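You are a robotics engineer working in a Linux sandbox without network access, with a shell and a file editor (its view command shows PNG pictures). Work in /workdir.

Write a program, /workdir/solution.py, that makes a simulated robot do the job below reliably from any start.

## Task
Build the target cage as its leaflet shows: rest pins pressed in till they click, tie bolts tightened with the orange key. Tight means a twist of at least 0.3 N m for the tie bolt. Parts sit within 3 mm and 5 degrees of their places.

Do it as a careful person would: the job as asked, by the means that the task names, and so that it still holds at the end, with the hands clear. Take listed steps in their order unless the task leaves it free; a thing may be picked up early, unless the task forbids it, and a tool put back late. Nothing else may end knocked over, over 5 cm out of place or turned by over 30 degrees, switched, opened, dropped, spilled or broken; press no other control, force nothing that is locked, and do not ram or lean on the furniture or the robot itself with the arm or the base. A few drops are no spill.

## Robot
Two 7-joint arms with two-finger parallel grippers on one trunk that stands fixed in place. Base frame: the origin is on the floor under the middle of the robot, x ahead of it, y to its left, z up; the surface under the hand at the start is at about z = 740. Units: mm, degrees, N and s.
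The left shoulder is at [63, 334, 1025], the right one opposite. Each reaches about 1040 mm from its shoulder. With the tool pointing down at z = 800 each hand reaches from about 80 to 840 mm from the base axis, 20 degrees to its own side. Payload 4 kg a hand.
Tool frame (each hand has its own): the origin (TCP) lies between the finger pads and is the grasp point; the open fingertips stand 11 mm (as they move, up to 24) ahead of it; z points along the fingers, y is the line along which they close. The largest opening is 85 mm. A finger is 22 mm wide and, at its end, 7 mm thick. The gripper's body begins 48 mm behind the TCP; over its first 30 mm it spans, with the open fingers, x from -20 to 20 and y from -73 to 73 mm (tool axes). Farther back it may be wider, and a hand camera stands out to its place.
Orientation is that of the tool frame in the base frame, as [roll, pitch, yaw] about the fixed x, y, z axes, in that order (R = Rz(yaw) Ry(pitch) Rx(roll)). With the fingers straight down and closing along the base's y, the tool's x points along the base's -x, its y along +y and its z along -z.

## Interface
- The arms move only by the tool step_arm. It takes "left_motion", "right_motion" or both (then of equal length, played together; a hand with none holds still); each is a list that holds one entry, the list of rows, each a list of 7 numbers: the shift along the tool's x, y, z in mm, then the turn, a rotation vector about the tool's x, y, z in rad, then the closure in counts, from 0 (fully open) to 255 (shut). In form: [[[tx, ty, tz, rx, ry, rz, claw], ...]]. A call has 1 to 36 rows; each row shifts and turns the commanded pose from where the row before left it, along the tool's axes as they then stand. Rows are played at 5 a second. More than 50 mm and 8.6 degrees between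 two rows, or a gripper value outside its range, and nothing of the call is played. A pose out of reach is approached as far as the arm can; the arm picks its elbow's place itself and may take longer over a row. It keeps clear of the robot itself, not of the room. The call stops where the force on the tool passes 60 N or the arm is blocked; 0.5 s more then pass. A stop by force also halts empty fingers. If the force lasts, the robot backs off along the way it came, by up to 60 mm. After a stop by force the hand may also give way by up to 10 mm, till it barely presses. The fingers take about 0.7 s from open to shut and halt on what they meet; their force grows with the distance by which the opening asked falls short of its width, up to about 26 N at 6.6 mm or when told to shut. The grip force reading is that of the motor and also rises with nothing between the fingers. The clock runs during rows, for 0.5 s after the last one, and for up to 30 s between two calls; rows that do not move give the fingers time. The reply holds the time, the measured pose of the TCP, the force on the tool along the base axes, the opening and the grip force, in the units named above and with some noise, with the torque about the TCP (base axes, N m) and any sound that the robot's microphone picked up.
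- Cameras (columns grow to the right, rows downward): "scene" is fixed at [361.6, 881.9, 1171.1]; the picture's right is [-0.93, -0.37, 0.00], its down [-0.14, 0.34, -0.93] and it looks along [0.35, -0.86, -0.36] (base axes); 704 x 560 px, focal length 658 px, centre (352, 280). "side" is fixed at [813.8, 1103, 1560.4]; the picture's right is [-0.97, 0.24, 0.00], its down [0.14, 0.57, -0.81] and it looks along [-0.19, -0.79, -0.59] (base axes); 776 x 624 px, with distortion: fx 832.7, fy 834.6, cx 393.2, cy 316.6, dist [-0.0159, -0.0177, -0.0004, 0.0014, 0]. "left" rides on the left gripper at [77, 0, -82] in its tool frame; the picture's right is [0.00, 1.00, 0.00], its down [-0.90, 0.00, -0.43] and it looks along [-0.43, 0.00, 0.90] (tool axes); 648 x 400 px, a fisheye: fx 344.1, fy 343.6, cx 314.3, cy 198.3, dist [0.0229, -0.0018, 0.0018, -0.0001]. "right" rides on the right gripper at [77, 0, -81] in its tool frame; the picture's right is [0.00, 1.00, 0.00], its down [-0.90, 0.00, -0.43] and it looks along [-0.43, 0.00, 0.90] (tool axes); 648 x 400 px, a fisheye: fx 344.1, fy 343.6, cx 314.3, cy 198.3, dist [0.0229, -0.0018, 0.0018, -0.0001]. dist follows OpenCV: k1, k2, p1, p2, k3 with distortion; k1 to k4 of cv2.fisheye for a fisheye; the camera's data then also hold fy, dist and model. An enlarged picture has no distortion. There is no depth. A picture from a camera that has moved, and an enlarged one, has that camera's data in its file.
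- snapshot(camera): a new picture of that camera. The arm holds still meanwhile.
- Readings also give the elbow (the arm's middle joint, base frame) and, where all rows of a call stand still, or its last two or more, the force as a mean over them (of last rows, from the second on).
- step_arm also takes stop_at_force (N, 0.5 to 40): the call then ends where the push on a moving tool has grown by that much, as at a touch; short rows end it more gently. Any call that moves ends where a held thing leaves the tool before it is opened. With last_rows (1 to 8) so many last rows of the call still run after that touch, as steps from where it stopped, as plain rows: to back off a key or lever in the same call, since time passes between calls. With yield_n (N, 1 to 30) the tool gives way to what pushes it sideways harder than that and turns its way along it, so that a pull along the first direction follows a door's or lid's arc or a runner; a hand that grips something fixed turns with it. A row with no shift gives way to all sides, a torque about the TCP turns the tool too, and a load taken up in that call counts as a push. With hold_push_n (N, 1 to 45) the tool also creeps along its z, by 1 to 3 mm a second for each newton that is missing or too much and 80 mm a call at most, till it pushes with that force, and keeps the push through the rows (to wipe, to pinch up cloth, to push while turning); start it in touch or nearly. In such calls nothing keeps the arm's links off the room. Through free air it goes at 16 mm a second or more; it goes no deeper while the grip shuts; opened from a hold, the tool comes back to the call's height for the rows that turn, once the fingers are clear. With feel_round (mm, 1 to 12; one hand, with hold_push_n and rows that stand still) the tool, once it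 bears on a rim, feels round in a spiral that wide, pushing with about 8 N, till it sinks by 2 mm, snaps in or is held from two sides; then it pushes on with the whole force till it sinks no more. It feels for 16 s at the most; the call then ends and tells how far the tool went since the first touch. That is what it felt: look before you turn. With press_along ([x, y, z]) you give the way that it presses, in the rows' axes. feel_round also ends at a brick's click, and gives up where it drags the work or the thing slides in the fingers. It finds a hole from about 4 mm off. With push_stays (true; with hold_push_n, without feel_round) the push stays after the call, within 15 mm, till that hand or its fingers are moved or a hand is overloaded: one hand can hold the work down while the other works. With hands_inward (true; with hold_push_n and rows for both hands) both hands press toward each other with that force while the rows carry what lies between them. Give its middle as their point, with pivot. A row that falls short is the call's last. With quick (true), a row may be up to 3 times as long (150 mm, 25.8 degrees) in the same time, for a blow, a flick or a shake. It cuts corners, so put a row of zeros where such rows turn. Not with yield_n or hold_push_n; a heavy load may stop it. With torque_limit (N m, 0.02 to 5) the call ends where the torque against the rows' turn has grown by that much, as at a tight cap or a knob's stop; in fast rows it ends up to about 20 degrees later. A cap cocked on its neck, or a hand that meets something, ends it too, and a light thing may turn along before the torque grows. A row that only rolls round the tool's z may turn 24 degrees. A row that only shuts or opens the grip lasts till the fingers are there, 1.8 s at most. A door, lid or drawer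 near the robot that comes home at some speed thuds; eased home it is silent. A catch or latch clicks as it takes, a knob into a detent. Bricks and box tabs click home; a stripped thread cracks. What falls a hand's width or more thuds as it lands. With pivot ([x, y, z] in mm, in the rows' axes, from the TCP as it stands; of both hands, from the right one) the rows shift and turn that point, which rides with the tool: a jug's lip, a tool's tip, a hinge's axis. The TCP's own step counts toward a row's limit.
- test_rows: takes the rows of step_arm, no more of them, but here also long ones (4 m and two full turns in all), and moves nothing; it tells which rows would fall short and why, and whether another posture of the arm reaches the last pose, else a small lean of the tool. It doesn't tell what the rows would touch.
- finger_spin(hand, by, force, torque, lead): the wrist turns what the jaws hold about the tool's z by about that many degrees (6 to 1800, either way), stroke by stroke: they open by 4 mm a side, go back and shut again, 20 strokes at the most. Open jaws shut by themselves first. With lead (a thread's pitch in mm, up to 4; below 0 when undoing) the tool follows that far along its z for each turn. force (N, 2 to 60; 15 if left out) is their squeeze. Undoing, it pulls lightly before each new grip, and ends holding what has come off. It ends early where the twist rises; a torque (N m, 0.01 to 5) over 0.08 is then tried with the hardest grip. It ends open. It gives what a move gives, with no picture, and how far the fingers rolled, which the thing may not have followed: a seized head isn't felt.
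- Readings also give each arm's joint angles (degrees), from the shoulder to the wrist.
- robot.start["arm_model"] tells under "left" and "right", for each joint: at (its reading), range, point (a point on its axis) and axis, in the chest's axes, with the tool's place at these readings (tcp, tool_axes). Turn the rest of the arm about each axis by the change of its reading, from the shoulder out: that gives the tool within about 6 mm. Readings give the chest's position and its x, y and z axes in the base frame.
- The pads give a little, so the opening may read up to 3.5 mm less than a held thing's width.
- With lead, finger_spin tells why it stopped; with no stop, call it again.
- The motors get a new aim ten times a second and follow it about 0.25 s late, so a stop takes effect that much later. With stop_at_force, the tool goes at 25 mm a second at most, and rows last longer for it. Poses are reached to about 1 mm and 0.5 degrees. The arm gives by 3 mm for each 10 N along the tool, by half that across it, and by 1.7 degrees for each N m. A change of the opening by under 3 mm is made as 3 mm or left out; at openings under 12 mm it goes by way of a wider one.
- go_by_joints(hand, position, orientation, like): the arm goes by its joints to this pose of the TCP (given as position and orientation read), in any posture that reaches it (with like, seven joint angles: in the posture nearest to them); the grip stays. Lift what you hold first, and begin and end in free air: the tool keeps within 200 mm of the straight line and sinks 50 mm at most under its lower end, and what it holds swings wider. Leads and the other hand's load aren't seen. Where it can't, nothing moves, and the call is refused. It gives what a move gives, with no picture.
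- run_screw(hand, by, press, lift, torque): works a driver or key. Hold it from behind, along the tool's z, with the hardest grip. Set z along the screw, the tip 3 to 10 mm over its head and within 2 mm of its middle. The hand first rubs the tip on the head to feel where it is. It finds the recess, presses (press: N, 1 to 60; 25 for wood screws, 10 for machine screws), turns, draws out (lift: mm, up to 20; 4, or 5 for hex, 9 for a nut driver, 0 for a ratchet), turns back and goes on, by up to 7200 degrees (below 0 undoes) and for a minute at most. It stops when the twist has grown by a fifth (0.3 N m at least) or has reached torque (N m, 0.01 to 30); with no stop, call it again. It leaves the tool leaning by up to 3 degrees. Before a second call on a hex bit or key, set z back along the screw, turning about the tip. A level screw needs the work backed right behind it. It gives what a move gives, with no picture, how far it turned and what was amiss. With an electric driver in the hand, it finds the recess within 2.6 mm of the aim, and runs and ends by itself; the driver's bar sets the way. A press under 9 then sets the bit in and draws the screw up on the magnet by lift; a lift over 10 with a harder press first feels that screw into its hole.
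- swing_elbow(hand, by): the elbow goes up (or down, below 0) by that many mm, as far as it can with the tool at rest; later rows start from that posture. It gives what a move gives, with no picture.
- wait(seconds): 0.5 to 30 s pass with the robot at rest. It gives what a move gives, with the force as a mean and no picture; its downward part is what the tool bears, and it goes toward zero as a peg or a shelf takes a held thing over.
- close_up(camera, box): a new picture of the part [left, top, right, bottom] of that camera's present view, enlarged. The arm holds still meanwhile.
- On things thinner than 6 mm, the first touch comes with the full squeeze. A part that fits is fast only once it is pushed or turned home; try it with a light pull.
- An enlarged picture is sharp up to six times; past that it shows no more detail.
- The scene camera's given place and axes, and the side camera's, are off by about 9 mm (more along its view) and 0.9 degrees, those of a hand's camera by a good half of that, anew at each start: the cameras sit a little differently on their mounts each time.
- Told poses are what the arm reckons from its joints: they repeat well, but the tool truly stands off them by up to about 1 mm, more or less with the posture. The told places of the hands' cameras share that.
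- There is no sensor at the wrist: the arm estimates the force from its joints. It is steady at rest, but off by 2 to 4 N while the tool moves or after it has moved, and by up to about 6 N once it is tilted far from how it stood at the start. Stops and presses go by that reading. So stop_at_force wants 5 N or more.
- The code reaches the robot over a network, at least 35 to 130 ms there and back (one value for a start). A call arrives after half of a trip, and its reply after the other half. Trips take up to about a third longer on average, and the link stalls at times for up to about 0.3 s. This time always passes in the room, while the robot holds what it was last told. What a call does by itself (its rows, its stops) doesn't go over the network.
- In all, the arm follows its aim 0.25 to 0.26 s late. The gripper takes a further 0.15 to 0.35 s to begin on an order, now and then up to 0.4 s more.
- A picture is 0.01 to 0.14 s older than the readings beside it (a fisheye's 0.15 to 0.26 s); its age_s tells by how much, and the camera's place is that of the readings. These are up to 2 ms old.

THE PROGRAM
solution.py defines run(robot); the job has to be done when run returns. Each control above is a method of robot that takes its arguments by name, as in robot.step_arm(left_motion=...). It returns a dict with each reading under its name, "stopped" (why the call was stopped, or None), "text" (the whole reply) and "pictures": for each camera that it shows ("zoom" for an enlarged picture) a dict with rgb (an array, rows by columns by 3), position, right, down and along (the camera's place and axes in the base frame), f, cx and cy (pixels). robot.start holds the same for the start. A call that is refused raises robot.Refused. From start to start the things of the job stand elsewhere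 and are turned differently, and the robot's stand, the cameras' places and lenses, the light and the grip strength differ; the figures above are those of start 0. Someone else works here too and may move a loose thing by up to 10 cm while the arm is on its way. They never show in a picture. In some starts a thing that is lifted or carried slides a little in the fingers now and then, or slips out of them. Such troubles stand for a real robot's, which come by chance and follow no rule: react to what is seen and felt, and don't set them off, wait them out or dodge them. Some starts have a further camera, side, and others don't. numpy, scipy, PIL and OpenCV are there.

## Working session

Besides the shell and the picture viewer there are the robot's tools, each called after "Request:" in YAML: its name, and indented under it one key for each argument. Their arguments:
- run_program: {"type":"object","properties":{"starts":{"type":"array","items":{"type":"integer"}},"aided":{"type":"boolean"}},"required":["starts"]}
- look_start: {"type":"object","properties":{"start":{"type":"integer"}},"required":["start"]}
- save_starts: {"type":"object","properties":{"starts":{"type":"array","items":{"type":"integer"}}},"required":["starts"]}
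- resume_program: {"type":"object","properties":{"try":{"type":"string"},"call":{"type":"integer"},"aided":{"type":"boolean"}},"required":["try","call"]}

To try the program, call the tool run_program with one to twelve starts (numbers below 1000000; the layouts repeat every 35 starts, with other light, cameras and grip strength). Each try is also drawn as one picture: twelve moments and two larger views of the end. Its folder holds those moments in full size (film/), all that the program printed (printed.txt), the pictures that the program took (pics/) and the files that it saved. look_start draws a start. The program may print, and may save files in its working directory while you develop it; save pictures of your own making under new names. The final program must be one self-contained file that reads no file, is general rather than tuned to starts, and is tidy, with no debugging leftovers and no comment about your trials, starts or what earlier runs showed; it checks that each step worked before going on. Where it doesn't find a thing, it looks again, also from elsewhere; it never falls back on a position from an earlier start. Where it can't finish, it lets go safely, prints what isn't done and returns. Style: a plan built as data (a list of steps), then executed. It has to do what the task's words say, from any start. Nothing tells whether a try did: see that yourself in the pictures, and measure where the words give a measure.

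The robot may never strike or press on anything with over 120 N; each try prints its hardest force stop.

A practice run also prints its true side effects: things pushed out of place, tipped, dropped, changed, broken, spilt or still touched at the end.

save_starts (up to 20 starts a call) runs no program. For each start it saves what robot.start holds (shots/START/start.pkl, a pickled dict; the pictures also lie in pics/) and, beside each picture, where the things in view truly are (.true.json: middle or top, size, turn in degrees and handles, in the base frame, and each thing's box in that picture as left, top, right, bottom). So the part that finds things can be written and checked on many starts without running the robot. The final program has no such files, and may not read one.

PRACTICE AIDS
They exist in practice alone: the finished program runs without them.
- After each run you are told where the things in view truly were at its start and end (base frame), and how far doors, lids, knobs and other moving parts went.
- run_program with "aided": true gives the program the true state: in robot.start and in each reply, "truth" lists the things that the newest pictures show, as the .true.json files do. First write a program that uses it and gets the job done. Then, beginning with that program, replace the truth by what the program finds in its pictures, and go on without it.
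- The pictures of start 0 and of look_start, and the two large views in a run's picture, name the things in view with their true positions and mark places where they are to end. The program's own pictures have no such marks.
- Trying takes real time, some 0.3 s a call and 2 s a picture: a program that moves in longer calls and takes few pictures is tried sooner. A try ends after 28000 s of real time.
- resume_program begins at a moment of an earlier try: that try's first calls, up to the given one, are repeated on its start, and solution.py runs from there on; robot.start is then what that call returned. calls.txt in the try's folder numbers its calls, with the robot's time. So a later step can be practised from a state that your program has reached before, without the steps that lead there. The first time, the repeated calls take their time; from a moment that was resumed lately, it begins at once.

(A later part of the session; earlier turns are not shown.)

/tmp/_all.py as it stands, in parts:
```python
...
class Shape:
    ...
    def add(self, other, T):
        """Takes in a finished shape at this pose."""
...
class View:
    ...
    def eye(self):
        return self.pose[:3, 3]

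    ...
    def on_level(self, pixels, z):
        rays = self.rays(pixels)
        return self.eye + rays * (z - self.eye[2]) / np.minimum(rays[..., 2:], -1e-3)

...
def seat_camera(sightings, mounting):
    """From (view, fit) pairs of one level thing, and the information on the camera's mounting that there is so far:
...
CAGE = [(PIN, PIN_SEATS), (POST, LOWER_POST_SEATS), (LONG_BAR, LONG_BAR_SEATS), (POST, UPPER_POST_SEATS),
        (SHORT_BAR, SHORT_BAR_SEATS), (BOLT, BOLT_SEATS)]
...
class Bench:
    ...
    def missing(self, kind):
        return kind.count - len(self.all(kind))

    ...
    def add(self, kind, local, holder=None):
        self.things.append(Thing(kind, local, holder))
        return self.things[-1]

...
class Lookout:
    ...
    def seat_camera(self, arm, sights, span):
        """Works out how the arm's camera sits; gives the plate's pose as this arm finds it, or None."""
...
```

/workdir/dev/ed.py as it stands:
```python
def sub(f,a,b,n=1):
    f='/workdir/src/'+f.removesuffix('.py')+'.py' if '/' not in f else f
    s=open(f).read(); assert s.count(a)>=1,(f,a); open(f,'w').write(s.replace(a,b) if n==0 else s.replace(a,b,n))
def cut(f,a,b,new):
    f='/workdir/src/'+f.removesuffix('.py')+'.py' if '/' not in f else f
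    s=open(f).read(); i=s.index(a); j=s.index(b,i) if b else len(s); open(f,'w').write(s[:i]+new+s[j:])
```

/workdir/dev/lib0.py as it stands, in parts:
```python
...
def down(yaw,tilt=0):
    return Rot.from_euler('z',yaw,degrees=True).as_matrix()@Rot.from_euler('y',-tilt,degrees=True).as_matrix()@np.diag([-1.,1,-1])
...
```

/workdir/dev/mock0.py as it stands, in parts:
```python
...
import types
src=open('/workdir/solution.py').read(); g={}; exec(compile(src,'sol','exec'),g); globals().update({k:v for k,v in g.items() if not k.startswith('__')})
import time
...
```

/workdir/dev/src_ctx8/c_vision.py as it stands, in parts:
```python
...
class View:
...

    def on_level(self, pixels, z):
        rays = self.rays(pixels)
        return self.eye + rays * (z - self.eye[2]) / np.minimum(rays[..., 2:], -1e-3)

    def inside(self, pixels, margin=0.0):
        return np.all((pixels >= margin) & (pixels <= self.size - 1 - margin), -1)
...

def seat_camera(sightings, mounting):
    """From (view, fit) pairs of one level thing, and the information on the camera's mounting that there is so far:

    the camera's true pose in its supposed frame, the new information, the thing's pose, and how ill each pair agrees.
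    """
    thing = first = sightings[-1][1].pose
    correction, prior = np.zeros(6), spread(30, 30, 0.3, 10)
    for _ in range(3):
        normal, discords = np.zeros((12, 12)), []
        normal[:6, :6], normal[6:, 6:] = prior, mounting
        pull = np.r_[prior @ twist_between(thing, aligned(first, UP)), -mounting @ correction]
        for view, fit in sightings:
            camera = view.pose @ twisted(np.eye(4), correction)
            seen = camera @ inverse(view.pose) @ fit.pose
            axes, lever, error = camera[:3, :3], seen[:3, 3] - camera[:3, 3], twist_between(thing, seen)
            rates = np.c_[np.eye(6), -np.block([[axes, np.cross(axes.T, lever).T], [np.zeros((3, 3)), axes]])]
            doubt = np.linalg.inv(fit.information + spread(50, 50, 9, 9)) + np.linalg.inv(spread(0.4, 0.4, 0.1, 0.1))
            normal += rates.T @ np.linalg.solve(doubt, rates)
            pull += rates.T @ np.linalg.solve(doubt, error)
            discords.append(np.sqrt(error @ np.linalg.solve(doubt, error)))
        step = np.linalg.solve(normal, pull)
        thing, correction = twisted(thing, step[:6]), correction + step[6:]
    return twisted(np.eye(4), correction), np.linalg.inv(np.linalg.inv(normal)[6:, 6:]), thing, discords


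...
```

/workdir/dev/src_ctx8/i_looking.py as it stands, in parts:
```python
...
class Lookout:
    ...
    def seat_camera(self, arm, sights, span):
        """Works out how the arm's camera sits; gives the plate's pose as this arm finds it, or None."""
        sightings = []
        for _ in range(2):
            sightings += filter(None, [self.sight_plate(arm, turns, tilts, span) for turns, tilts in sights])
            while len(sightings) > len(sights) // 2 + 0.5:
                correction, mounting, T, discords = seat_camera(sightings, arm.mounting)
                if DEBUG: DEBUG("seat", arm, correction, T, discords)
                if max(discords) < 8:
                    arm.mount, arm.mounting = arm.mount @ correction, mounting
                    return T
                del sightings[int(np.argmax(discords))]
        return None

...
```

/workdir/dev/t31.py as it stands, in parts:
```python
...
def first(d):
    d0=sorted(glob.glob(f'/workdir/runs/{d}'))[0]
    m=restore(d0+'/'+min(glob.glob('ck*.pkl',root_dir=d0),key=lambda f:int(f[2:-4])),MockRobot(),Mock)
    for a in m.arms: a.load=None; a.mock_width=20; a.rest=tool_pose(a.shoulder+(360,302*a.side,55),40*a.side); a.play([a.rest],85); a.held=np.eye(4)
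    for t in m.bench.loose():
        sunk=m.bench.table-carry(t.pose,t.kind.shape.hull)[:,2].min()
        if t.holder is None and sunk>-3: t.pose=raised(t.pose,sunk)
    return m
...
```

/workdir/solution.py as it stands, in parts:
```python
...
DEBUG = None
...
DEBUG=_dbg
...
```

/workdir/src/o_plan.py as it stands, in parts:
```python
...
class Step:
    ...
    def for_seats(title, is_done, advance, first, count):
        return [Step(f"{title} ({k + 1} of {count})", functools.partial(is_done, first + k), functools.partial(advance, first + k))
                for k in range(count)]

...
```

```bash
cd /workdir; cat src/n_fitting.py src/o_plan.py src/z_debug.py; cd dev; (python3 t21.py 025_start16 025_start10 025_start27 025_start29 > /tmp/t21.txt 2>&1 &)
```

```text
# ---------------------------------------------------------------- building and tightening

KEY_TIP = np.array([0.0, 0.0, -KEY_LENGTH])
KEY_STRAIN = 0.72       # the most at which an arm can still turn the key plumb
KEY_TURNS = (0, 30, -45)     # from straight ahead, for one try after another
THREAD_PITCH = 1.25
TIGHT, FIRM = 0.36, 0.5     # N m: the least twist that counts, with a margin for the reading, and the twist aimed at
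KEY_STIFFNESS, KEY_PLAY = 0.18, 6.0     # N m a degree; degrees


def key_strains(arm, tops):
    """How hard it is for the arm to hold the key plumb on bolt heads at these points."""
    ahead = level(azimuth(tops - arm.shoulder))
    tools = np.zeros((*tops.shape[:-1], 4, 4))
    tools[..., :3, 0], tools[..., :3, 2], tools[..., :3, 3] = ahead, -UP, tops + UP * (KEY_LENGTH + 14)
    return arm.strain(tools)


def rolled(arm, angle):
    """The arm's aim, turned about the shaft of the key that it holds."""
    tip = pose(carry(arm.held, KEY_TIP))
    return arm.aim @ tip @ turn("z", angle) @ inverse(tip)


class Fitter(Rescuer):
    """Does the steps of the job, one move at a time."""

    def occupant(self, k):
        return self.bench.occupant(self.bench.the(PLATE), self.seats[k][1])

    def is_seated(self, k):
        return self.occupant(k) is not None and self.occupant(k).seated

    def install(self, k):
        """One more move toward having a part home in seat k; what has fallen onto the plate goes first."""
        kind, places = self.seats[k][0], self.places(k)
        for stray in self.strays():
            if stray.kind is kind and not self.occupant(k) and self.carry_out(self.move_toward(stray, places)):
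                return
            if self.clear_away(stray, self.bench.the(PLATE).pose[None, :3, 3]) or self.slide_away(stray) or self.open_cage(stray):
                return
        if self.occupant(k):
            self.confirm(self.occupant(k), places)
        elif not self.carry_out(self.next_move(k)):
            self.get_at([thing for thing in self.bench.loose() if thing.kind is kind], places)

    def confirm(self, thing, places):
        """Looks from close by at a part that was merely found in its seat; a pin is set in anew, to hear it click."""
        plate, local = min(places, key=lambda place: np.linalg.norm(twist_between(place[1], thing.local)[3:]))
        move = next(filter(self.can_do, self.options(thing, [(plate, local)], 30)), None)
        if move is None:
            raise Trouble(f"the {thing.kind.name} in the cage is out of reach")
        if thing.kind is PIN:
            self.carry_out((move, places))
        else:
            self.go(move.arm, hover_over(thing.kind, thing.pose, move.take), move.opening)
            self.inspect(move.arm, thing, local)

    def bring_plate_in_reach(self):
        """One more move toward that: a part out of the plate's way, or the slide itself."""
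        plate, loose = self.bench.the(PLATE), [thing for thing in self.bench.loose() if not thing.holder]
        shifts = np.array([length * level(angle) for length in range(10, 130, 10) for angle in np.arange(0.0, 360, 15)])
        costs = 2 * self.reach_costs(shifts) + np.linalg.norm(shifts, axis=1) / 25
        goals = [shifted(plate.pose, shifts[k]) for k in np.argsort(costs)[:np.isfinite(costs).sum()]]
        for poses in itertools.islice(slides(self.bench, goals, self.home, loose), 1):
            points = place_points(poses, PLATE.shape.skin(9.0)).reshape(-1, 3)[::3]
            if any(self.clear_away(thing, points) for thing in loose if gap_to(thing, points) < 15):
                return
        self.must_slide_cage(goals)

    def key_takes(self, arm):
        """Ways for the arm to draw the key from the rack with the fingers plumb."""
        key = self.bench.the(KEY)
        places = [(key.holder, key.local)]
        return list(itertools.islice(moves(self.bench, [(arm, 0.0)], key, places, tilts=[0.0]), 4))

    def key_is_home(self):
        return any(key.holder is self.bench.the(RACK) for key in self.bench.all(KEY))

    def stow_key(self):
        key, places = self.bench.the(KEY), free_holes(self.bench, KEY)
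        if self.active.load is key:
            self.put(self.active, places)
        elif not self.carry_out(self.move_toward(key, places)):
            self.get_at([key], places)

    def bring_near(self, bolt, arms):
        """Slides the cage to where one of the arms reaches this bolt, and as many of the other slack ones as may be."""
        plate = self.bench.the(PLATE)
        ways = list(itertools.product(np.arange(0.0, 360, 8), np.arange(15.0, 300, 15), range(-45, 46, 15)))
        goals = np.array([shifted(plate.pose, level(angle) * length) @ turn("z", spin) for angle, length, spin in ways])
        tops = place_points(goals, np.array([other.local[:3, 3] for other in [bolt, *self.bench.all(BOLT)] if not other.tight]))
        strains = np.array([key_strains(arm, tops) for arm in arms]).reshape(len(arms), *tops.shape[:2])
        costs = np.sum(5 * (strains > KEY_STRAIN - 0.1), 2) + 3 * np.minimum(strains, 1).max(2) ** 2
        costs = np.where(strains[..., 0] < KEY_STRAIN - 0.06, costs, np.inf).min(0, initial=np.inf)
        costs += [length / 80 + abs(spin) / 30 for _, length, spin in ways]
        self.must_slide_cage(goals[np.argsort(costs)[:np.isfinite(costs).sum()]])

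    def is_tight(self, k):
        return self.occupant(k) is not None and self.occupant(k).tight

    def tighten(self, k):
        """One more move toward having the bolt in seat k tight."""
        bolt, key = self.occupant(k), self.bench.the(KEY)
        top = bolt.pose[None, :3, 3]
        if self.active.load is key and key_strains(self.active, top)[0] < KEY_STRAIN:
            return self.turn_key(self.active, bolt)
        if not self.key_is_home():
            return self.stow_key()
        takes = {arm: ways for arm in self.usable if (ways := self.key_takes(arm))}
        slack = np.array([other.pose[:3, 3] for other in self.bench.all(BOLT) if not other.tight])
        for arm in sorted(takes, key=lambda arm: np.minimum(key_strains(arm, slack), 2).sum()):
            if key_strains(arm, top)[0] < KEY_STRAIN - 0.02:
                self.call_on(arm)
                if arm.is_wound:
                    self.unwind(arm)
                if move := next(filter(self.can_do, takes[arm]), None):
                    return self.take(move)
        return self.bring_near(bolt, list(takes))

    def set_key(self, arm, bolt):
        """Brings the key's tip just over the bolt's head. False if the key sits askew in the fingers."""
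        def over(top, height):
            tool = tool_pose((0, 0, 0), azimuth(top - arm.shoulder) + KEY_TURNS[bolt.misses % len(KEY_TURNS)])
            return shifted(tool, top + UP * height - carry(tool @ arm.held, KEY_TIP))

        if arm.is_flipped:
            self.unwind(arm)
        self.focus = bolt.pose[:3, 3]
        sight = over(self.focus, 14)
        if distance(sight, arm.aim) < 25:
            arm.rise(max(0.0, sight[2, 3] - arm.aim[2, 3]))
            arm.glide(between(arm.aim, sight, 45, 8, arm.heading(arm.aim, present=True), arm.heading(sight)))
        else:
            self.go(arm, sight)
        points = np.vstack([around(KEY, arm.tool @ arm.held), self.focus + 20 * level(np.arange(0.0, 360, 45))])
        views, seen = self.study(arm, points, bolt.holder, bolt)
        fit = fit_shape(BOLT.shape, seen @ bolt.local, views[:1], spread(1.5, 0.7, 0.5, 5), 3.0, self.bench.screens([bolt]))
        if DEBUG: DEBUG("bolt", fit.merit, fit.count, fit.pose[:3, 3] - (seen @ bolt.local)[:3, 3], "tip", carry(arm.held, KEY_TIP), off_plumb(arm.held))
        if np.linalg.norm(carry(arm.held, KEY_TIP)[:2]) > 4 or off_plumb(arm.held) > 4:
            return False
        arm.glide(between(arm.aim, over((fit.pose if fit.merit > 0.3 else seen @ bolt.local)[:3, 3], 6)))
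        return True

    def try_bolt(self, arm):
        """With the key in the bolt's head: turns on in small steps, as far as the grip allows; gives the twist borne."""
        arm.creep(raised(arm.aim, -10), TOUCH)
        opening, twists = arm.opening, [0.0] * 4
        for _ in range(25):
            arm.play([rolled(arm, 2.0)])
            twists.append(arm.twist)
            if DEBUG: DEBUG("roll", arm.twist, arm.opening - opening, arm.force, twist_between(arm.aim, arm.tool)[[2, 5]] * (1, 57.3), arm.reading[arm.name + "_joint angles"][6], arm.reading["stopped"] or "", arm.heard)
            if np.mean(twists[-2:]) > FIRM or arm.opening > opening + 1.5 or arm.reading["stopped"]:
                borne = np.mean(twists[-2:])
                break
        else:
            borne = np.mean(twists[-5:])
        wound_up = max(borne, twists[-1], 0) / KEY_STIFFNESS + 2.6 * max(arm.opening - opening - 0.3, 0)
        arm.play([rolled(arm, -share * (wound_up + KEY_PLAY / 2)) for share in (0.5, 1.0)])
        return borne

    def draw_key(self, arm, bolt):
        """Out of the bolt's head, rocking it so that it can't bind; a look then shows whether the cage has stayed down."""
        start = arm.aim
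        for middle in (0, -2.5, 2.5):
            arm.glide([raised(rolled(arm, middle + 2 * (-1) ** (k // 2)), 0.5 * k + 0.1 * max(k - 10, 0) ** 2) for k in range(18)])
            with contextlib.suppress(Trouble):
                return self.study(arm, around(KEY, arm.tool @ arm.held), bolt.holder, bolt)
            arm.creep(start, TOUCH)
        raise Trouble("the key does not come out of the bolt")

    def turn_key(self, arm, bolt):
        if not self.set_key(arm, bolt):
            return self.stow_key()
        reply = arm.take_reading(self.robot.run_screw(hand=arm.name, by=1500, press=10, lift=5, torque=0.45), 1.0)
        if DEBUG: DEBUG("screw", reply["text"].replace("\n", " | "))
        self.check_load(arm)
        sunk = reply.get("turned", 0) / 360 * THREAD_PITCH
        bolt.local = raised(bolt.local, -min(sunk, bolt.local[2, 3] - BOLT_SEATS[0][2, 3] + BOLT_TRAVEL))
        if reply["stopped"] and "no recess" not in reply["stopped"]:
            bolt.tight = self.try_bolt(arm) > TIGHT
            return self.draw_key(arm, bolt)
        arm.rise(12, 4)
        bolt.misses += bool(reply["stopped"])
        if reply["stopped"] and bolt.misses % len(KEY_TURNS) == 0:
            raise Trouble("the key does not find the bolt's recess")


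# ---------------------------------------------------------------- the plan

@dataclass
class Step:
    title: str
    is_done: callable
    advance: callable       # one move toward being done
    moves_left: int = 30
    troubles_left: int = 10


def make_plan(fitter):
    """The leaflet's steps in their order, and what they need before and after."""
    def for_seats(title, is_done, advance, first, count):
        return [Step(f"{title} ({k + 1} of {count})", functools.partial(is_done, first + k), functools.partial(advance, first + k))
                for k in range(count)]

    return [
        Step("find all things", fitter.has_surveyed, fitter.survey, troubles_left=3),
        Step("take stock after a surprise", lambda: fitter.is_sure, fitter.take_stock, moves_left=80, troubles_left=4),
        *for_seats("press in a rest pin", fitter.is_seated, fitter.install, 0, 3),
        Step("bring the plate within reach", fitter.plate_is_in_reach, fitter.bring_plate_in_reach),
        *for_seats("stand a lower post", fitter.is_seated, fitter.install, 3, 4),
        *for_seats("lay a long bar", fitter.is_seated, fitter.install, 7, 2),
        *for_seats("stand an upper post", fitter.is_seated, fitter.install, 9, 4),
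        *for_seats("lay a short bar", fitter.is_seated, fitter.install, 13, 2),
        *for_seats("drop in a tie bolt", fitter.is_seated, fitter.install, 15, 4),
        *for_seats("tighten a tie bolt", fitter.is_tight, fitter.tighten, 15, 4),
        Step("put the key back", fitter.key_is_home, fitter.stow_key),
        Step("slide the cage back", fitter.cage_is_home, fitter.slide_cage_home),
    ]


def execute(fitter, plan):
    """Always works on the first step that is not done, so that what comes undone is done again; gives the steps left."""
    while step := next((step for step in plan if not step.is_done()), None):
        if not step.moves_left or not step.troubles_left:
            return [other for other in plan if not (fitter.has_surveyed() and other.is_done())]
        step.moves_left -= 1
        if DEBUG: DEBUG("step", step.title, fitter)
        try:
            step.advance()
        except (Trouble, ValueError, fitter.robot.Refused) as trouble:
            print(f"{step.title}: {trouble}")
            if DEBUG: DEBUG("trouble", trouble)
            step.troubles_left -= 1
            fitter.is_sure = False
    return []


def run(robot):
    fitter = Fitter(robot)
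    left = execute(fitter, make_plan(fitter))
    fitter.withdraw()
    print("Not done: " + "; ".join(step.title for step in left) if left else "The cage is built and its bolts are tight.")

DEBUG = None
```

```bash
cd /workdir; cat > dev/final.py <<'EOF'
import glob,re,sys
s=''.join(open(f).read() for f in sorted(glob.glob('/workdir/src/[a-o]_*.py')))
s=''.join(l for l in s.splitlines(True) if not l.lstrip().startswith('if DEBUG'))
s=re.sub(r'\n+(# -{20,} )',r'\n\n\n\1',s)
assert 'DEBUG' not in s
open(sys.argv[1] if len(sys.argv)>1 else '/workdir/solution.py','w').write(s)
EOF
python3 dev/final.py /tmp/f.py; wc -l /tmp/f.py; python3 -m pyflakes /tmp/f.py; awk 'length>120' /tmp/f.py | wc -l;  awk 'length>130' /tmp/f.py | wc -l; which black ruff autopep8 yapf; cat /tmp/t21.txt
```

```text
2942 /tmp/f.py
113
19
tray 0.90 363 [  12|  13|t1301|c626|v157] review 10 False {}
025_start16 False {} 12s | posts [(0, 2.2)]
tray 0.80 454 [  26|  27|t3026|c1373|v372] review 10 False {'post': 1}
python3.13: No module named pyflakes
which: no black in (/usr/local/sbin:/usr/local/bin:/usr/sbin:/usr/bin:/sbin:/bin)
which: no ruff in (/usr/local/sbin:/usr/local/bin:/usr/sbin:/usr/bin:/sbin:/bin)
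which: no autopep8 in (/usr/local/sbin:/usr/local/bin:/usr/sbin:/usr/bin:/sbin:/bin)
which: no yapf in (/usr/local/sbin:/usr/local/bin:/usr/sbin:/usr/bin:/sbin:/bin)
```

```bash
cd /workdir; cat -n src/*.py >/dev/null; for f in src/[a-o]_*.py; do awk -v f=$f 'length>120 && !/if DEBUG/ {print f":"FNR": "$0}' $f; done
```

```text
src/b_shapes.py:33:             self.rows.append(np.r_[a + s * (b - a), unit(b - a), face_1, face_2, outward, channel, tone, outline_only, group])
src/b_shapes.py:49:                 self.edge(ring[k], ring[(k + 1) % sides], a, b, unit(a + b), channel, tone, i not in rims, group + 1 + i)
src/b_shapes.py:76:         self.radii = np.array([np.linalg.norm(c - middle, axis=1).max() for c, middle in zip(self.corners, self.middles)])
src/b_shapes.py:85:         self.rows.extend(np.column_stack([carry(T, other.point), *vectors, other.channel, other.tone, other.outline_only,
src/b_shapes.py:154:         shape.block(half_x, 2, 0, height, (0, side * (half_y - 2))).block(2, half_y, 0, height, (side * (half_x - 2), 0))
src/b_shapes.py:198:     return shape.lathe([(-PIN_BODY - PIN_STEM, 3.0), (1 - PIN_BODY - PIN_STEM, 4.0), (-PIN_BODY, 4.0)], EITHER, group=10).done()
src/b_shapes.py:211:     shape = Shape(0.6, 0.6, end_on=2.0).lathe([(0.8 - BOLT_LENGTH, 4.0), (-BOLT_LENGTH / 2, 3.9)], DARK, group=MARKS - 1)
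src/b_shapes.py:224:     shape = Shape(0.6).loft([(-KEY_LENGTH, circle(3.46, 6)), (12 - KEY_LENGTH, circle(3.46, 6))], EITHER, group=MARKS - 1)
src/c_vision.py:208:     finest = max(3.0 if rough else shape.play, 1.2 * np.mean([np.linalg.norm(v.eye - T[:3, 3]) / v.focal[0] for v in views]))
src/c_vision.py:211:     blocking = [[body for body in [*screens, *view.screens] if passes_near(*body, view.eye, outline, 15).any()] for view in views]
src/c_vision.py:216:         found = [match_edges(shape, T, view, index, width, rough) for view, index in zip(views, indices) if len(index) > 5]
src/c_vision.py:290:                 coarse = np.dstack([view.project(points), 1e5 / np.sum((points - view.eye) ** 2, -1)]).astype(np.float32)
src/c_vision.py:292:                 cue, seen = (cv2.remap(image, fine[..., 0], fine[..., 1], cv2.INTER_LINEAR) for image in (view.cues[channel], mask))
src/c_vision.py:299:         """For level cuts through the (channel, shape, pose) signs: weights for a cue's mean inside less that just outside."""
src/c_vision.py:300:         half = int(max(np.linalg.norm(carry(T, sign.hull)[:, :2], axis=1).max() for _, sign, T in signs) / self.cell) + 5
src/c_vision.py:313:                     beside = (np.roll(inside, 2 * way, axis) | np.roll(inside, 3 * way, axis)) & ~(inside | np.roll(inside, way, axis))
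src/c_vision.py:326:                 score += cv2.filter2D(self.layer(channel, z), -1, cv2.warpAffine(weights, turning, weights.shape)) / len(pattern)
src/d_arms.py:88:         drop = np.arccos(np.clip((FOREARM ** 2 + reach ** 2 - UPPER_ARM ** 2) / (2 * FOREARM * reach), -1, 1))[..., None]
src/d_arms.py:93:         swivel = wrap(np.degrees(np.arctan2(np.sum(z * left, -1), -np.sum(z * top, -1))), 180) * np.minimum(bend / 30, 1)
src/d_arms.py:154:         """Straight down or up to the goal, till the tool meets this force; it allows for how the tool stands off its aim."""
src/d_arms.py:160:         """Aims at one height after the other, till something snaps home, and eases off; it steers against the arm's give."""
src/e_bench.py:37:         return [attitude @ likeness for attitude in self.attitudes if abs(wrap(lean(attitude), 90)) < 5 for likeness in self.likenesses]
src/e_bench.py:67:                 odd_attitudes=[*turns("x", [90]), *turns("y", (10, 25, 45, 65, 90))], doubles=turns("x", (0, 90, 180, 270)),
src/e_bench.py:76:              for first, width, cost, leans in ((30, 22.0, 0.0, (0, 90)), (0, 25.0, 0.0, (45, 90)), (0, 25.0, 1.0, (0, 45)))
src/e_bench.py:78:     return Kind("post", shape, [(GREY, shape)], 8, turns("x", (0, 90, 66)), turns("x", (78, 50, 25)), turns("z", (0, 30, 60, 90)),
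src/e_bench.py:102:     return Kind("key", key_shape(), [(WARM, handle)], 1, turns("x", [86.7]), [*turns("x", (60, 110)), *turns("y", (45, 90))],
src/e_bench.py:105:                  *(Grip((x, 0, 0), across, width, 1.5, (20, 90)) for x in (-19, 19) for across, width in ((UP, 20), (level(90.0), 16))),
src/e_bench.py:135:             holes=[(KEY, upright((0, 0, KEY_LENGTH - RACK_DEPTH), 90)), *((PIN, pose((*h, PIN_BODY))) for h in RACK_PINS),
src/e_bench.py:247:         return next((thing for thing in self.things if thing.holder is holder and distance(thing.local, local) < 12), None)
src/f_routes.py:37:     """(cost, poses): straight up, over everything with no point under floor, and straight down; None if there is none."""
src/f_routes.py:39:     half_way = tool_pose((start[:3, 3] + goal[:3, 3]) / 2, (first + last) / 2, (tool_angles(start)[1] + tool_angles(goal)[1]) / 2)
src/f_routes.py:50:             arch[:, 2, 3] = roof_over(legs[:, 2, 3] + np.maximum(np.maximum(HEADROOM - relief.gap(swept, grade), lifted), 0))
src/f_routes.py:68:     for (i, by), (j, tilt), side, up, far in itertools.product(enumerate(turns), enumerate(tilts), (0, -15, 15, -30, 30),
src/g_search.py:32:         clearness.append((shown.mean() > 0.3) * shown.mean() ** 2 * view.focal[0] / np.linalg.norm(points[0] - view.eye))
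src/g_search.py:63:         near = max((fit_shape(kind.shape, T, clear[:2], spread(8, 4, 12, 15), 8.0, screens) for T in starts), key=Fit.weight)
src/g_search.py:68:         near = max((fit_shape(kind.shape, T, clear[:2], spread(5, 4, 8, 10), 4.0, screens) for T in starts), key=Fit.weight)
src/g_search.py:139:         if fit.merit > SURE and fit.count > kind.least_points and sunk < 4 and not overlaps(kind, fit.pose, bench.things):
src/g_search.py:171:             bench.add(kind, local if kind is PIN else raised(seen, (local - seen)[2, 3] * (holder.kind is not PLATE)), holder)
src/g_search.py:209:         found = find_fixture(bench, kind, views, thing.pose, (280, 280), yaw_of(thing.pose) + np.arange(-45, 46, 3), contents)
src/g_search.py:216:     """Brings the bench up to date with the views: follows what was moved, forgets what is gone, adds what is missing."""
src/g_search.py:241:     for kind, (care, shunned) in itertools.product(PARTS, [(False, dark), (True, dark), (True, [])][:3 if thorough else 1]):
src/h_moves.py:175:     spins = [spin @ flip for spin in turns("z", range(0, 360, 30)) for flip in turns("x", (0, 180))] if kind is POST else None
src/h_moves.py:177:             if other is kind and bench.occupant(holder, local) is None for place in places_at(holder, kind, local, spins)]
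src/h_moves.py:181:     """Places on the table or the stand, between the fixtures and away from the plate, where the thing can lie for a while."""
src/h_moves.py:189:         points = carry(turn("z", yaw), outline[:: max(1, len(outline) // 60)]) + np.c_[grid, np.zeros(len(grid))][:, None]
src/h_moves.py:195:         usable = on_table & (relief.height(points, 2).max(1) < floor + 1) & (floor < bench.table + STAND_THICKNESS + 1) & (to_plate > 50)
src/h_moves.py:196:         costs = (8 - clear) / 3 - np.minimum(to_plate, 110) / 40 + np.linalg.norm(grid - thing.pose[:2, 3], axis=1) / 400
src/h_moves.py:200:         if len(chosen) < count and all(distance(T, S) > 45 or abs(wrap(yaw_of(T) - yaw_of(S), 180)) > 20 for S in chosen):
src/i_looking.py:11: FAR_SIGHTS = [((-80, -60, -40), (25, 15, 35)), ((-30, -10), (35, 25)), ((0, 15, -15), (55, 48)), ((30, 10, -10), (0, 10, 20)),
src/i_looking.py:85:             ways = [between(arm.aim, low) + between(low, shifted(arm.aim, UP * height + inward * pull)) for pull in (0, 80, 160)]
src/i_looking.py:109:         for arms, point, (_, _, by, tilt) in sorted(zip(orders, points, spots), key=lambda job: job[0][0] is not self.active):
src/i_looking.py:191:         self.bench.border = ConvexHull(np.vstack([carry(thing.pose, thing.kind.shape.hull)[:, :2] for thing in flat])).equations
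src/i_looking.py:209:             keepers = [thing for thing in self.bench.all(RACK) + self.bench.all(STAND) if self.lacking()[0] in dict(thing.kind.holes)]
src/j_handling.py:6: FEELERS = [np.zeros(3), np.zeros(3), *(1.2 * level(np.array([0, 180, 90, 270]))), *(2.2 * level(np.array([45, 225, 135, 315])))]
src/j_handling.py:13:     return np.vstack([carry(T, kind.shape.hull[::3]) + margin * np.array(way) for way in itertools.product((1, -1), repeat=3)])
src/j_handling.py:31:     guesses = [middle @ spin @ inverse(middle) @ T for spin in spins] + [T @ double for double in kind.doubles if kind is POST]
src/j_handling.py:35:     guesses = tipped(kind, fit.pose, (-4, 4, -12, 12, -25, 25)) + [shifted(fit.pose, sight * far) for far in (-8, -4, 4, 8)]
src/j_handling.py:36:     other = max((fit_shape(kind.shape, guess, [view], spread(4, 4, 6, 10), 3.0, screens) for guess in guesses), key=Fit.weight)
src/j_handling.py:38:     other = fit_shape(kind.shape, shifted(other.pose, sight * sunk / sight[2] * (sunk > -5)), [view], prior, 2.0, screens)
src/j_handling.py:62:     """The fit of a bolt or the key that hangs by its head and may have sunk or swung; the tip tells how far it has swung."""
src/j_handling.py:74:     stem = max(stems, key=lambda fit: (fit.support + fit.mark_support) * (fit.count > 14) - angle_between(fit.pose[:3, 2], T[:3, 2]) / 40)
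src/j_handling.py:91:         clutter = sum(hidden(*body, eye + step, ground + step, 0).mean() for body in bench.screens([arm.load, bench.the(PLATE)]))
src/j_handling.py:133:         """Pictures of the points and of the holder, whose pose is brought up to date; gives them and that pose as seen."""
src/j_handling.py:142:         fits = (fit_shape(shape, shifted(holder.pose, shift), views, spread(3, 0.7, 0.25, 2), 4.0, self.bench.screens(shown))
src/j_handling.py:146:         if fit.merit > 0.55 or (fit.merit > 0.4 and all(fit.merit > 1.2 * rival.merit or distance(rival.pose, fit.pose) < 2 for rival in fits)):
src/j_handling.py:169:         for doubtful, swings, slides in (({PIN: 0.6, BOLT: 0.0, KEY: 0.0}.get(thing.kind, 0.82), (0, -6, 6), (0, -4, 4)),
src/j_handling.py:235:         return np.isfinite(posture_costs(arm, tool[None], 30)[0] + room_cost(relief, tool, arm.opening, release_play(arm, tool)))
src/j_handling.py:238:         """Brings what the arm holds over the first of the places that it can; gives that place, its depth and the side step."""
src/j_handling.py:243:             step = side_step(self.bench, arm, sight) if arm.has_by_head and arm.load.kind is BOLT and place[0] else np.zeros(3)
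src/j_handling.py:252:         """Sets what the arm holds down in one of the places, the first if it can, and lets go; it feels round about if need be."""
src/j_handling.py:261:             if differ(shifted(sight, step), arm.tool, 8, 2.5) or not self.can_put(arm, (holder, local), self.relief([thing])):
src/j_handling.py:276:         """Lowers what the arm holds to this tool pose; False if it meets something on the way, or a pin does not click."""
src/j_handling.py:310:             home, high = (fit_shape(kind.shape, raised(seen @ local, z), views[:1], prior, 3.5, screens) for z in (0, SPIGOT))
src/j_handling.py:376:         """Lowers what the arm holds onto a free spot in whatever way it hangs, and lets go; it then has to be found anew."""
src/k_choosing.py:17:         """(kind, seat) in the leaflet's order; within each of its steps, the seats farthest from the robot come first."""
src/k_choosing.py:38:         staying = [thing for thing in self.bench.things if not thing.kind.grips or (thing.holder is rack and thing.kind in later)]
src/k_choosing.py:50:         efforts = np.array([[self.effort(thing, k) for k in numbers] for thing in things]).reshape(len(things), len(numbers))
src/k_choosing.py:54:         """(move, the stops) for the best move to one of the stops, if it and the onward cost from there keep the limit."""
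src/k_choosing.py:58:             if move.cost > min([limit] + [total + 0.5 for total, _ in totals]) or (key not in rests and len(rests) > 60):
src/k_choosing.py:68:         """(move, its places) to a stop from which the onward cost is low, or to one from which the thing can be stood up."""
src/k_choosing.py:79:         """(move, its places): straight there, else to a stop where the thing can be taken afresh; None if there is none."""
src/k_choosing.py:81:         return (move, places) if move else self.stage(thing, lambda there: self.least_cost(self.bench, there, places, [thing]))
src/k_choosing.py:89:         """(move, its places): first for any part that the growing cage would put out of reach, then for seat k; or None."""
src/k_choosing.py:91:         due = {other: [j for j in range(k, len(self.seats)) if self.seats[j][0] is other] for other, _ in self.seats[k:]}
src/k_choosing.py:98:             rest = sum(entry[0] for entry in self.allot([other for other in parts if other is not thing], due[kind][1:]))
src/l_sliding.py:30:         """A move that takes the cage by a bar, or the bare plate by a pin, and follows these poses; None if there is none."""
src/l_sliding.py:36:                 room = room_cost(relief, take, hold.grip.width, TAKE_PLAY) + 3 * hold.grip.cost + np.linalg.norm(handle.local[:2, 3]) / 22
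src/l_sliding.py:38:                     options += [Move(cost + room + posture_costs(arm, steps @ take, 50).max(), arm, handle, hold, take, None,
src/l_sliding.py:41:             hover, onward = hover_over(move.thing.kind, move.thing.pose, move.take), [*(steps @ move.take), raised(move.put, 50)]
src/l_sliding.py:81:                                   if hold.grip.cost < 1.5 and room_cost(relief, tool, hold.grip.width, RELEASE_PLAY) < np.inf])
src/l_sliding.py:87:         return any(thing.kind is not PIN for thing in self.bench.cage()) or np.isfinite(self.reach_costs(np.zeros((1, 3)))[0])
src/l_sliding.py:94:         goals = [shifted(self.home, level(angle) * length) for length in (0, 4, 8, 12) for angle in np.arange(0.0, 360, 45)]
src/m_rescue.py:48:     """Moves, the best first, that get hold of a part somehow, askew or off its middle, and draw it by one of the shifts."""
src/m_rescue.py:51:     least = {grip: min(slopes[other] for other in slopes if other.point == grip.point and other.width == grip.width) for grip in slopes}
src/m_rescue.py:58:     awkward = np.array([hold.grip.cost + abs(abs(hold.way) - 90) / 15 + abs(hold.shift) / 10 + 4 * slopes[hold.grip] for hold, _ in ways])
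src/m_rescue.py:59:     costs = np.array([cost + awkward + posture_costs(arm, np.array([tool for _, tool in ways]), 60) for arm, cost in arms])
src/m_rescue.py:88:             if bite > 3 and whole.gap(carry(first, hand), 0) > 0 and relief.gap(place_points(sweep(first, last), hand), 0).min() > 0:
src/m_rescue.py:90:                 found += [Move(cost + more + posture_costs(arm, np.array([first, last]), 60).max(), arm, thing, None, first, None, last, SHUT)
src/m_rescue.py:106:         fit = free_fit(self.bench, thing.kind, thing.pose, move.arm.look(around(thing.kind, thing.pose)), self.bench.screens([thing]))
src/m_rescue.py:143:         for act, options in ((self.snatch, snatches(bench, arms, thing, draws)), (self.shove, shoves(bench, arms, thing))):
src/m_rescue.py:164:         """Slides the cage away from a part that lies beside it, if bolts hold it together; False if that gains nothing."""
src/m_rescue.py:169:         shifts = np.array([np.zeros(3), *(length * level(angle) for length in range(40, 200, 20) for angle in np.arange(0.0, 360, 15))])
src/m_rescue.py:183:         return thing.hemmed_in and any(self.clear_away(part, points) for part in parts if not any(rests_on(other, part) for other in cage))
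src/m_rescue.py:194:         points = np.vstack([carry(thing.pose, thing.kind.shape.hull[::4]) for thing in things] + [pose_of(places[0])[:3, 3]])
src/n_fitting.py:42:             if self.clear_away(stray, self.bench.the(PLATE).pose[None, :3, 3]) or self.slide_away(stray) or self.open_cage(stray):
src/n_fitting.py:94:         tops = place_points(goals, np.array([other.local[:3, 3] for other in [bolt, *self.bench.all(BOLT)] if not other.tight]))
src/n_fitting.py:140:         fit = fit_shape(BOLT.shape, seen @ bolt.local, views[:1], spread(1.5, 0.7, 0.5, 5), 3.0, self.bench.screens([bolt]))
src/n_fitting.py:148:         """With the key in the bolt's head: turns on in small steps, as far as the grip allows; gives the twist borne."""
src/n_fitting.py:165:         """Out of the bolt's head, rocking it so that it can't bind; a look then shows whether the cage has stayed down."""
src/n_fitting.py:168:             arm.glide([raised(rolled(arm, middle + 2 * (-1) ** (k // 2)), 0.5 * k + 0.1 * max(k - 10, 0) ** 2) for k in range(18)])
src/o_plan.py:17:         return [Step(f"{title} ({k + 1} of {count})", functools.partial(is_done, first + k), functools.partial(advance, first + k))
src/o_plan.py:37:     """Always works on the first step that is not done, so that what comes undone is done again; gives the steps left."""
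src/o_plan.py:57:     print("Not done: " + "; ".join(step.title for step in left) if left else "The cage is built and its bolts are tight.")
```

```bash
cd /workdir; cat > dev/unused.py <<'EOF'
import ast,re,sys,collections
s=open('/tmp/f.py').read(); t=ast.parse(s)
words=collections.Counter(re.findall(r'[A-Za-z_][A-Za-z_0-9]*',s))
names=set()
for n in ast.walk(t):
    if isinstance(n,(ast.FunctionDef,ast.ClassDef)): names.add(n.name)
    elif isinstance(n,ast.Name) and isinstance(n.ctx,ast.Store): names.add(n.id)
    elif isinstance(n,ast.Attribute) and isinstance(n.ctx,ast.Store): names.add(n.attr)
    elif isinstance(n,ast.alias): names.add(n.asname or n.name)
print([n for n in names if words[n]<2])
for f in ast.walk(t):
    if isinstance(f,ast.FunctionDef):
        st={n.id for n in ast.walk(f) if isinstance(n,ast.Name) and isinstance(n.ctx,ast.Store)}|{a.arg for a in f.args.args}
        ld={n.id for n in ast.walk(f) if isinstance(n,ast.Name) and isinstance(n.ctx,ast.Load)}
        u=st-ld-{'_','self'}
        if u: print(f.name,u)
attrs_st={n.attr for n in ast.walk(t) if isinstance(n,ast.Attribute) and isinstance(n.ctx,ast.Store)}
attrs_ld={n.attr for n in ast.walk(t) if isinstance(n,ast.Attribute) and isinstance(n.ctx,ast.Load)}
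print('attrs',attrs_st-attrs_ld)
EOF
python3 dev/unused.py; cat /tmp/t21.txt
```

```text
['run', 'on_level']
attrs set()
tray 0.90 363 [  12|  13|t1301|c626|v157] review 10 False {}
025_start16 False {} 12s | posts [(0, 2.2)]
tray 0.80 454 [  26|  27|t3026|c1373|v372] review 10 False {'post': 1}
```

```bash
cd /workdir; rm -rf dev/src_ctx9; cp -r src dev/src_ctx9; cat > dev/p.py <<'EOF'
from ed import *
sub('c_vision','''    def on_level(self, pixels, z):
        rays = self.rays(pixels)
        return self.eye + rays * (z - self.eye[2]) / np.minimum(rays[..., 2:], -1e-3)

''','')
sub('c_vision','''"""For level cuts through the (channel, shape, pose) signs: weights for a cue's mean inside less that just outside."""''','''"""For level cuts through the (channel, shape, pose) signs: weights for a cue inside less that just outside."""''')
sub('c_vision','def seat_camera(sightings, mounting):','def solve_mounting(sightings, mounting):')
sub('i_looking','discords = seat_camera(sightings, arm.mounting)','discords = solve_mounting(sightings, arm.mounting)')
sub('d_arms','''"""Straight down or up to the goal, till the tool meets this force; it allows for how the tool stands off its aim."""''','''"""Straight down or up to the goal, till the tool meets this force; it allows for the tool's offset."""''')
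sub('d_arms','''"""Aims at one height after the other, till something snaps home, and eases off; it steers against the arm's give."""''','''"""Aims at one height after the other, till something snaps home, and eases off; it steers against give."""''')
sub('f_routes','''"""(cost, poses): straight up, over everything with no point under floor, and straight down; None if there is none."""''','''"""(cost, poses): straight up, over everything with no point under floor, and straight down; or None."""''')
sub('g_search','''"""Brings the bench up to date with the views: follows what was moved, forgets what is gone, adds what is missing."""''','''"""Updates the bench from the views: follows what was moved, forgets what is gone, adds what is missing."""''')
sub('h_moves','''"""Places on the table or the stand, between the fixtures and away from the plate, where the thing can lie for a while."""''','''"""Places on the table or the stand, between the fixtures and away from the plate, where the thing can wait."""''')
sub('j_handling','''"""The fit of a bolt or the key that hangs by its head and may have sunk or swung; the tip tells how far it has swung."""''','''"""The fit of a bolt or the key that hangs by its head and may have sunk, or swung, as its tip tells."""''')
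sub('j_handling','''"""Pictures of the points and of the holder, whose pose is brought up to date; gives them and that pose as seen."""''','''"""Pictures of the points and of the holder, whose pose is updated; gives them and that pose as seen."""''')
sub('j_handling','''"""Brings what the arm holds over the first of the places that it can; gives that place, its depth and the side step."""''','''"""Brings the load over the first of the places that it can; gives that place, its depth and the side step."""''')
sub('j_handling','''"""Sets what the arm holds down in one of the places, the first if it can, and lets go; it feels round about if need be."""''','''"""Sets the load down in one of the places, the first if it can, and lets go; it feels round if need be."""''')
sub('j_handling','''"""Lowers what the arm holds to this tool pose; False if it meets something on the way, or a pin does not click."""''','''"""Lowers the load to this tool pose; False if it meets something on the way, or a pin does not click."""''')
sub('j_handling','''"""Lowers what the arm holds onto a free spot in whatever way it hangs, and lets go; it then has to be found anew."""''','''"""Lowers the load onto a free spot in whatever way it hangs, and lets go; it then has to be found anew."""''')
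sub('k_choosing','''"""(kind, seat) in the leaflet's order; within each of its steps, the seats farthest from the robot come first."""''','''"""(kind, seat) in the leaflet's order; within each of its steps, the farthest from the robot come first."""''')
sub('k_choosing','''"""(move, the stops) for the best move to one of the stops, if it and the onward cost from there keep the limit."""''','''"""(move, the stops) for the best move to a stop, if it and the onward cost from there keep the limit."""''')
sub('k_choosing','''"""(move, its places) to a stop from which the onward cost is low, or to one from which the thing can be stood up."""''','''"""(move, its places) to a stop from which the onward cost is low, or from which the thing can be stood up."""''')
sub('k_choosing','''"""(move, its places): straight there, else to a stop where the thing can be taken afresh; None if there is none."""''','''"""(move, its places): straight there, else to a stop where the thing can be taken afresh; or None."""''')
sub('k_choosing','''"""(move, its places): first for any part that the growing cage would put out of reach, then for seat k; or None."""''','''"""(move, its places) for any part that the growing cage would put out of reach, else for seat k; or None."""''')
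sub('l_sliding','''"""A move that takes the cage by a bar, or the bare plate by a pin, and follows these poses; None if there is none."""''','''"""A move that takes the cage by a bar, or the bare plate by a pin, and follows these poses; or None."""''')
sub('m_rescue','''"""Moves, the best first, that get hold of a part somehow, askew or off its middle, and draw it by one of the shifts."""''','''"""Moves, the best first, that get hold of a part, askew or off its middle, and draw it by one of the shifts."""''')
sub('m_rescue','''"""Slides the cage away from a part that lies beside it, if bolts hold it together; False if that gains nothing."""''','''"""Slides the cage away from a part beside it, if bolts hold it together; False if that gains nothing."""''')
sub('n_fitting','''"""With the key in the bolt's head: turns on in small steps, as far as the grip allows; gives the twist borne."""''','''"""With the key in the bolt: turns on in small steps, as far as the grip allows; gives the twist borne."""''')
sub('n_fitting','''"""Out of the bolt's head, rocking it so that it can't bind; a look then shows whether the cage has stayed down."""''','''"""Out of the bolt's head, rocking it so that it can't bind; a look then shows if the cage has stayed down."""''')
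sub('o_plan','''"""Always works on the first step that is not done, so that what comes undone is done again; gives the steps left."""''','''"""Works on the first step that is not done, so that what comes undone is done again; gives the steps left."""''')
cut('o_plan','    def for_seats(','    return [\n','''    numbers = itertools.count()
    pins, lower_posts, long_bars, upper_posts, short_bars, bolts = ([next(numbers) for _ in seats] for _, seats in CAGE)

    def for_each(seats, title, is_done=fitter.is_seated, advance=fitter.install):
        return [Step(f"{title} ({n} of {len(seats)})", functools.partial(is_done, k), functools.partial(advance, k))
                for n, k in enumerate(seats, 1)]

''')
EOF
cat dev/ed.py; cd dev; python3 p.py; cat ../src/o_plan.py; cat /tmp/t21.txt
```

```text
def sub(f,a,b,n=1):
    f='/workdir/src/'+f.removesuffix('.py')+'.py' if '/' not in f else f
    s=open(f).read(); assert s.count(a)>=1,(f,a); open(f,'w').write(s.replace(a,b) if n==0 else s.replace(a,b,n))
def cut(f,a,b,new):
    f='/workdir/src/'+f.removesuffix('.py')+'.py' if '/' not in f else f
    s=open(f).read(); i=s.index(a); j=s.index(b,i) if b else len(s); open(f,'w').write(s[:i]+new+s[j:])


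# ---------------------------------------------------------------- the plan

@dataclass
class Step:
    title: str
    is_done: callable
    advance: callable       # one move toward being done
    moves_left: int = 30
    troubles_left: int = 10


def make_plan(fitter):
    """The leaflet's steps in their order, and what they need before and after."""
    numbers = itertools.count()
    pins, lower_posts, long_bars, upper_posts, short_bars, bolts = ([next(numbers) for _ in seats] for _, seats in CAGE)

    def for_each(seats, title, is_done=fitter.is_seated, advance=fitter.install):
        return [Step(f"{title} ({n} of {len(seats)})", functools.partial(is_done, k), functools.partial(advance, k))
                for n, k in enumerate(seats, 1)]

    return [
        Step("find all things", fitter.has_surveyed, fitter.survey, troubles_left=3),
        Step("take stock after a surprise", lambda: fitter.is_sure, fitter.take_stock, moves_left=80, troubles_left=4),
        *for_seats("press in a rest pin", fitter.is_seated, fitter.install, 0, 3),
        Step("bring the plate within reach", fitter.plate_is_in_reach, fitter.bring_plate_in_reach),
        *for_seats("stand a lower post", fitter.is_seated, fitter.install, 3, 4),
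        *for_seats("lay a long bar", fitter.is_seated, fitter.install, 7, 2),
        *for_seats("stand an upper post", fitter.is_seated, fitter.install, 9, 4),
        *for_seats("lay a short bar", fitter.is_seated, fitter.install, 13, 2),
        *for_seats("drop in a tie bolt", fitter.is_seated, fitter.install, 15, 4),
        *for_seats("tighten a tie bolt", fitter.is_tight, fitter.tighten, 15, 4),
        Step("put the key back", fitter.key_is_home, fitter.stow_key),
        Step("slide the cage back", fitter.cage_is_home, fitter.slide_cage_home),
    ]


def execute(fitter, plan):
    """Works on the first step that is not done, so that what comes undone is done again; gives the steps left."""
    while step := next((step for step in plan if not step.is_done()), None):
        if not step.moves_left or not step.troubles_left:
            return [other for other in plan if not (fitter.has_surveyed() and other.is_done())]
        step.moves_left -= 1
        if DEBUG: DEBUG("step", step.title, fitter)
        try:
            step.advance()
        except (Trouble, ValueError, fitter.robot.Refused) as trouble:
            print(f"{step.title}: {trouble}")
            if DEBUG: DEBUG("trouble", trouble)
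            step.troubles_left -= 1
            fitter.is_sure = False
    return []


def run(robot):
    fitter = Fitter(robot)
    left = execute(fitter, make_plan(fitter))
    fitter.withdraw()
    print("Not done: " + "; ".join(step.title for step in left) if left else "The cage is built and its bolts are tight.")
tray 0.90 363 [  12|  13|t1301|c626|v157] review 10 False {}
025_start16 False {} 12s | posts [(0, 2.2)]
tray 0.80 454 [  26|  27|t3026|c1373|v372] review 10 False {'post': 1}
025_start10 False {'post': 1} 13s | [  44|  45|t3026|c1373|v372] review 10 True {}
025_start10 True {} 18s | posts []
tray 0.82 445 [  55|  56|t1294|c649|v164] review 10 False {}
025_start27 False {} 11s | posts []
tray 0.82 393 [  65|  67|t1327|c677|v168] review 10 False {}
025_start29 False {} 10s | posts []
```

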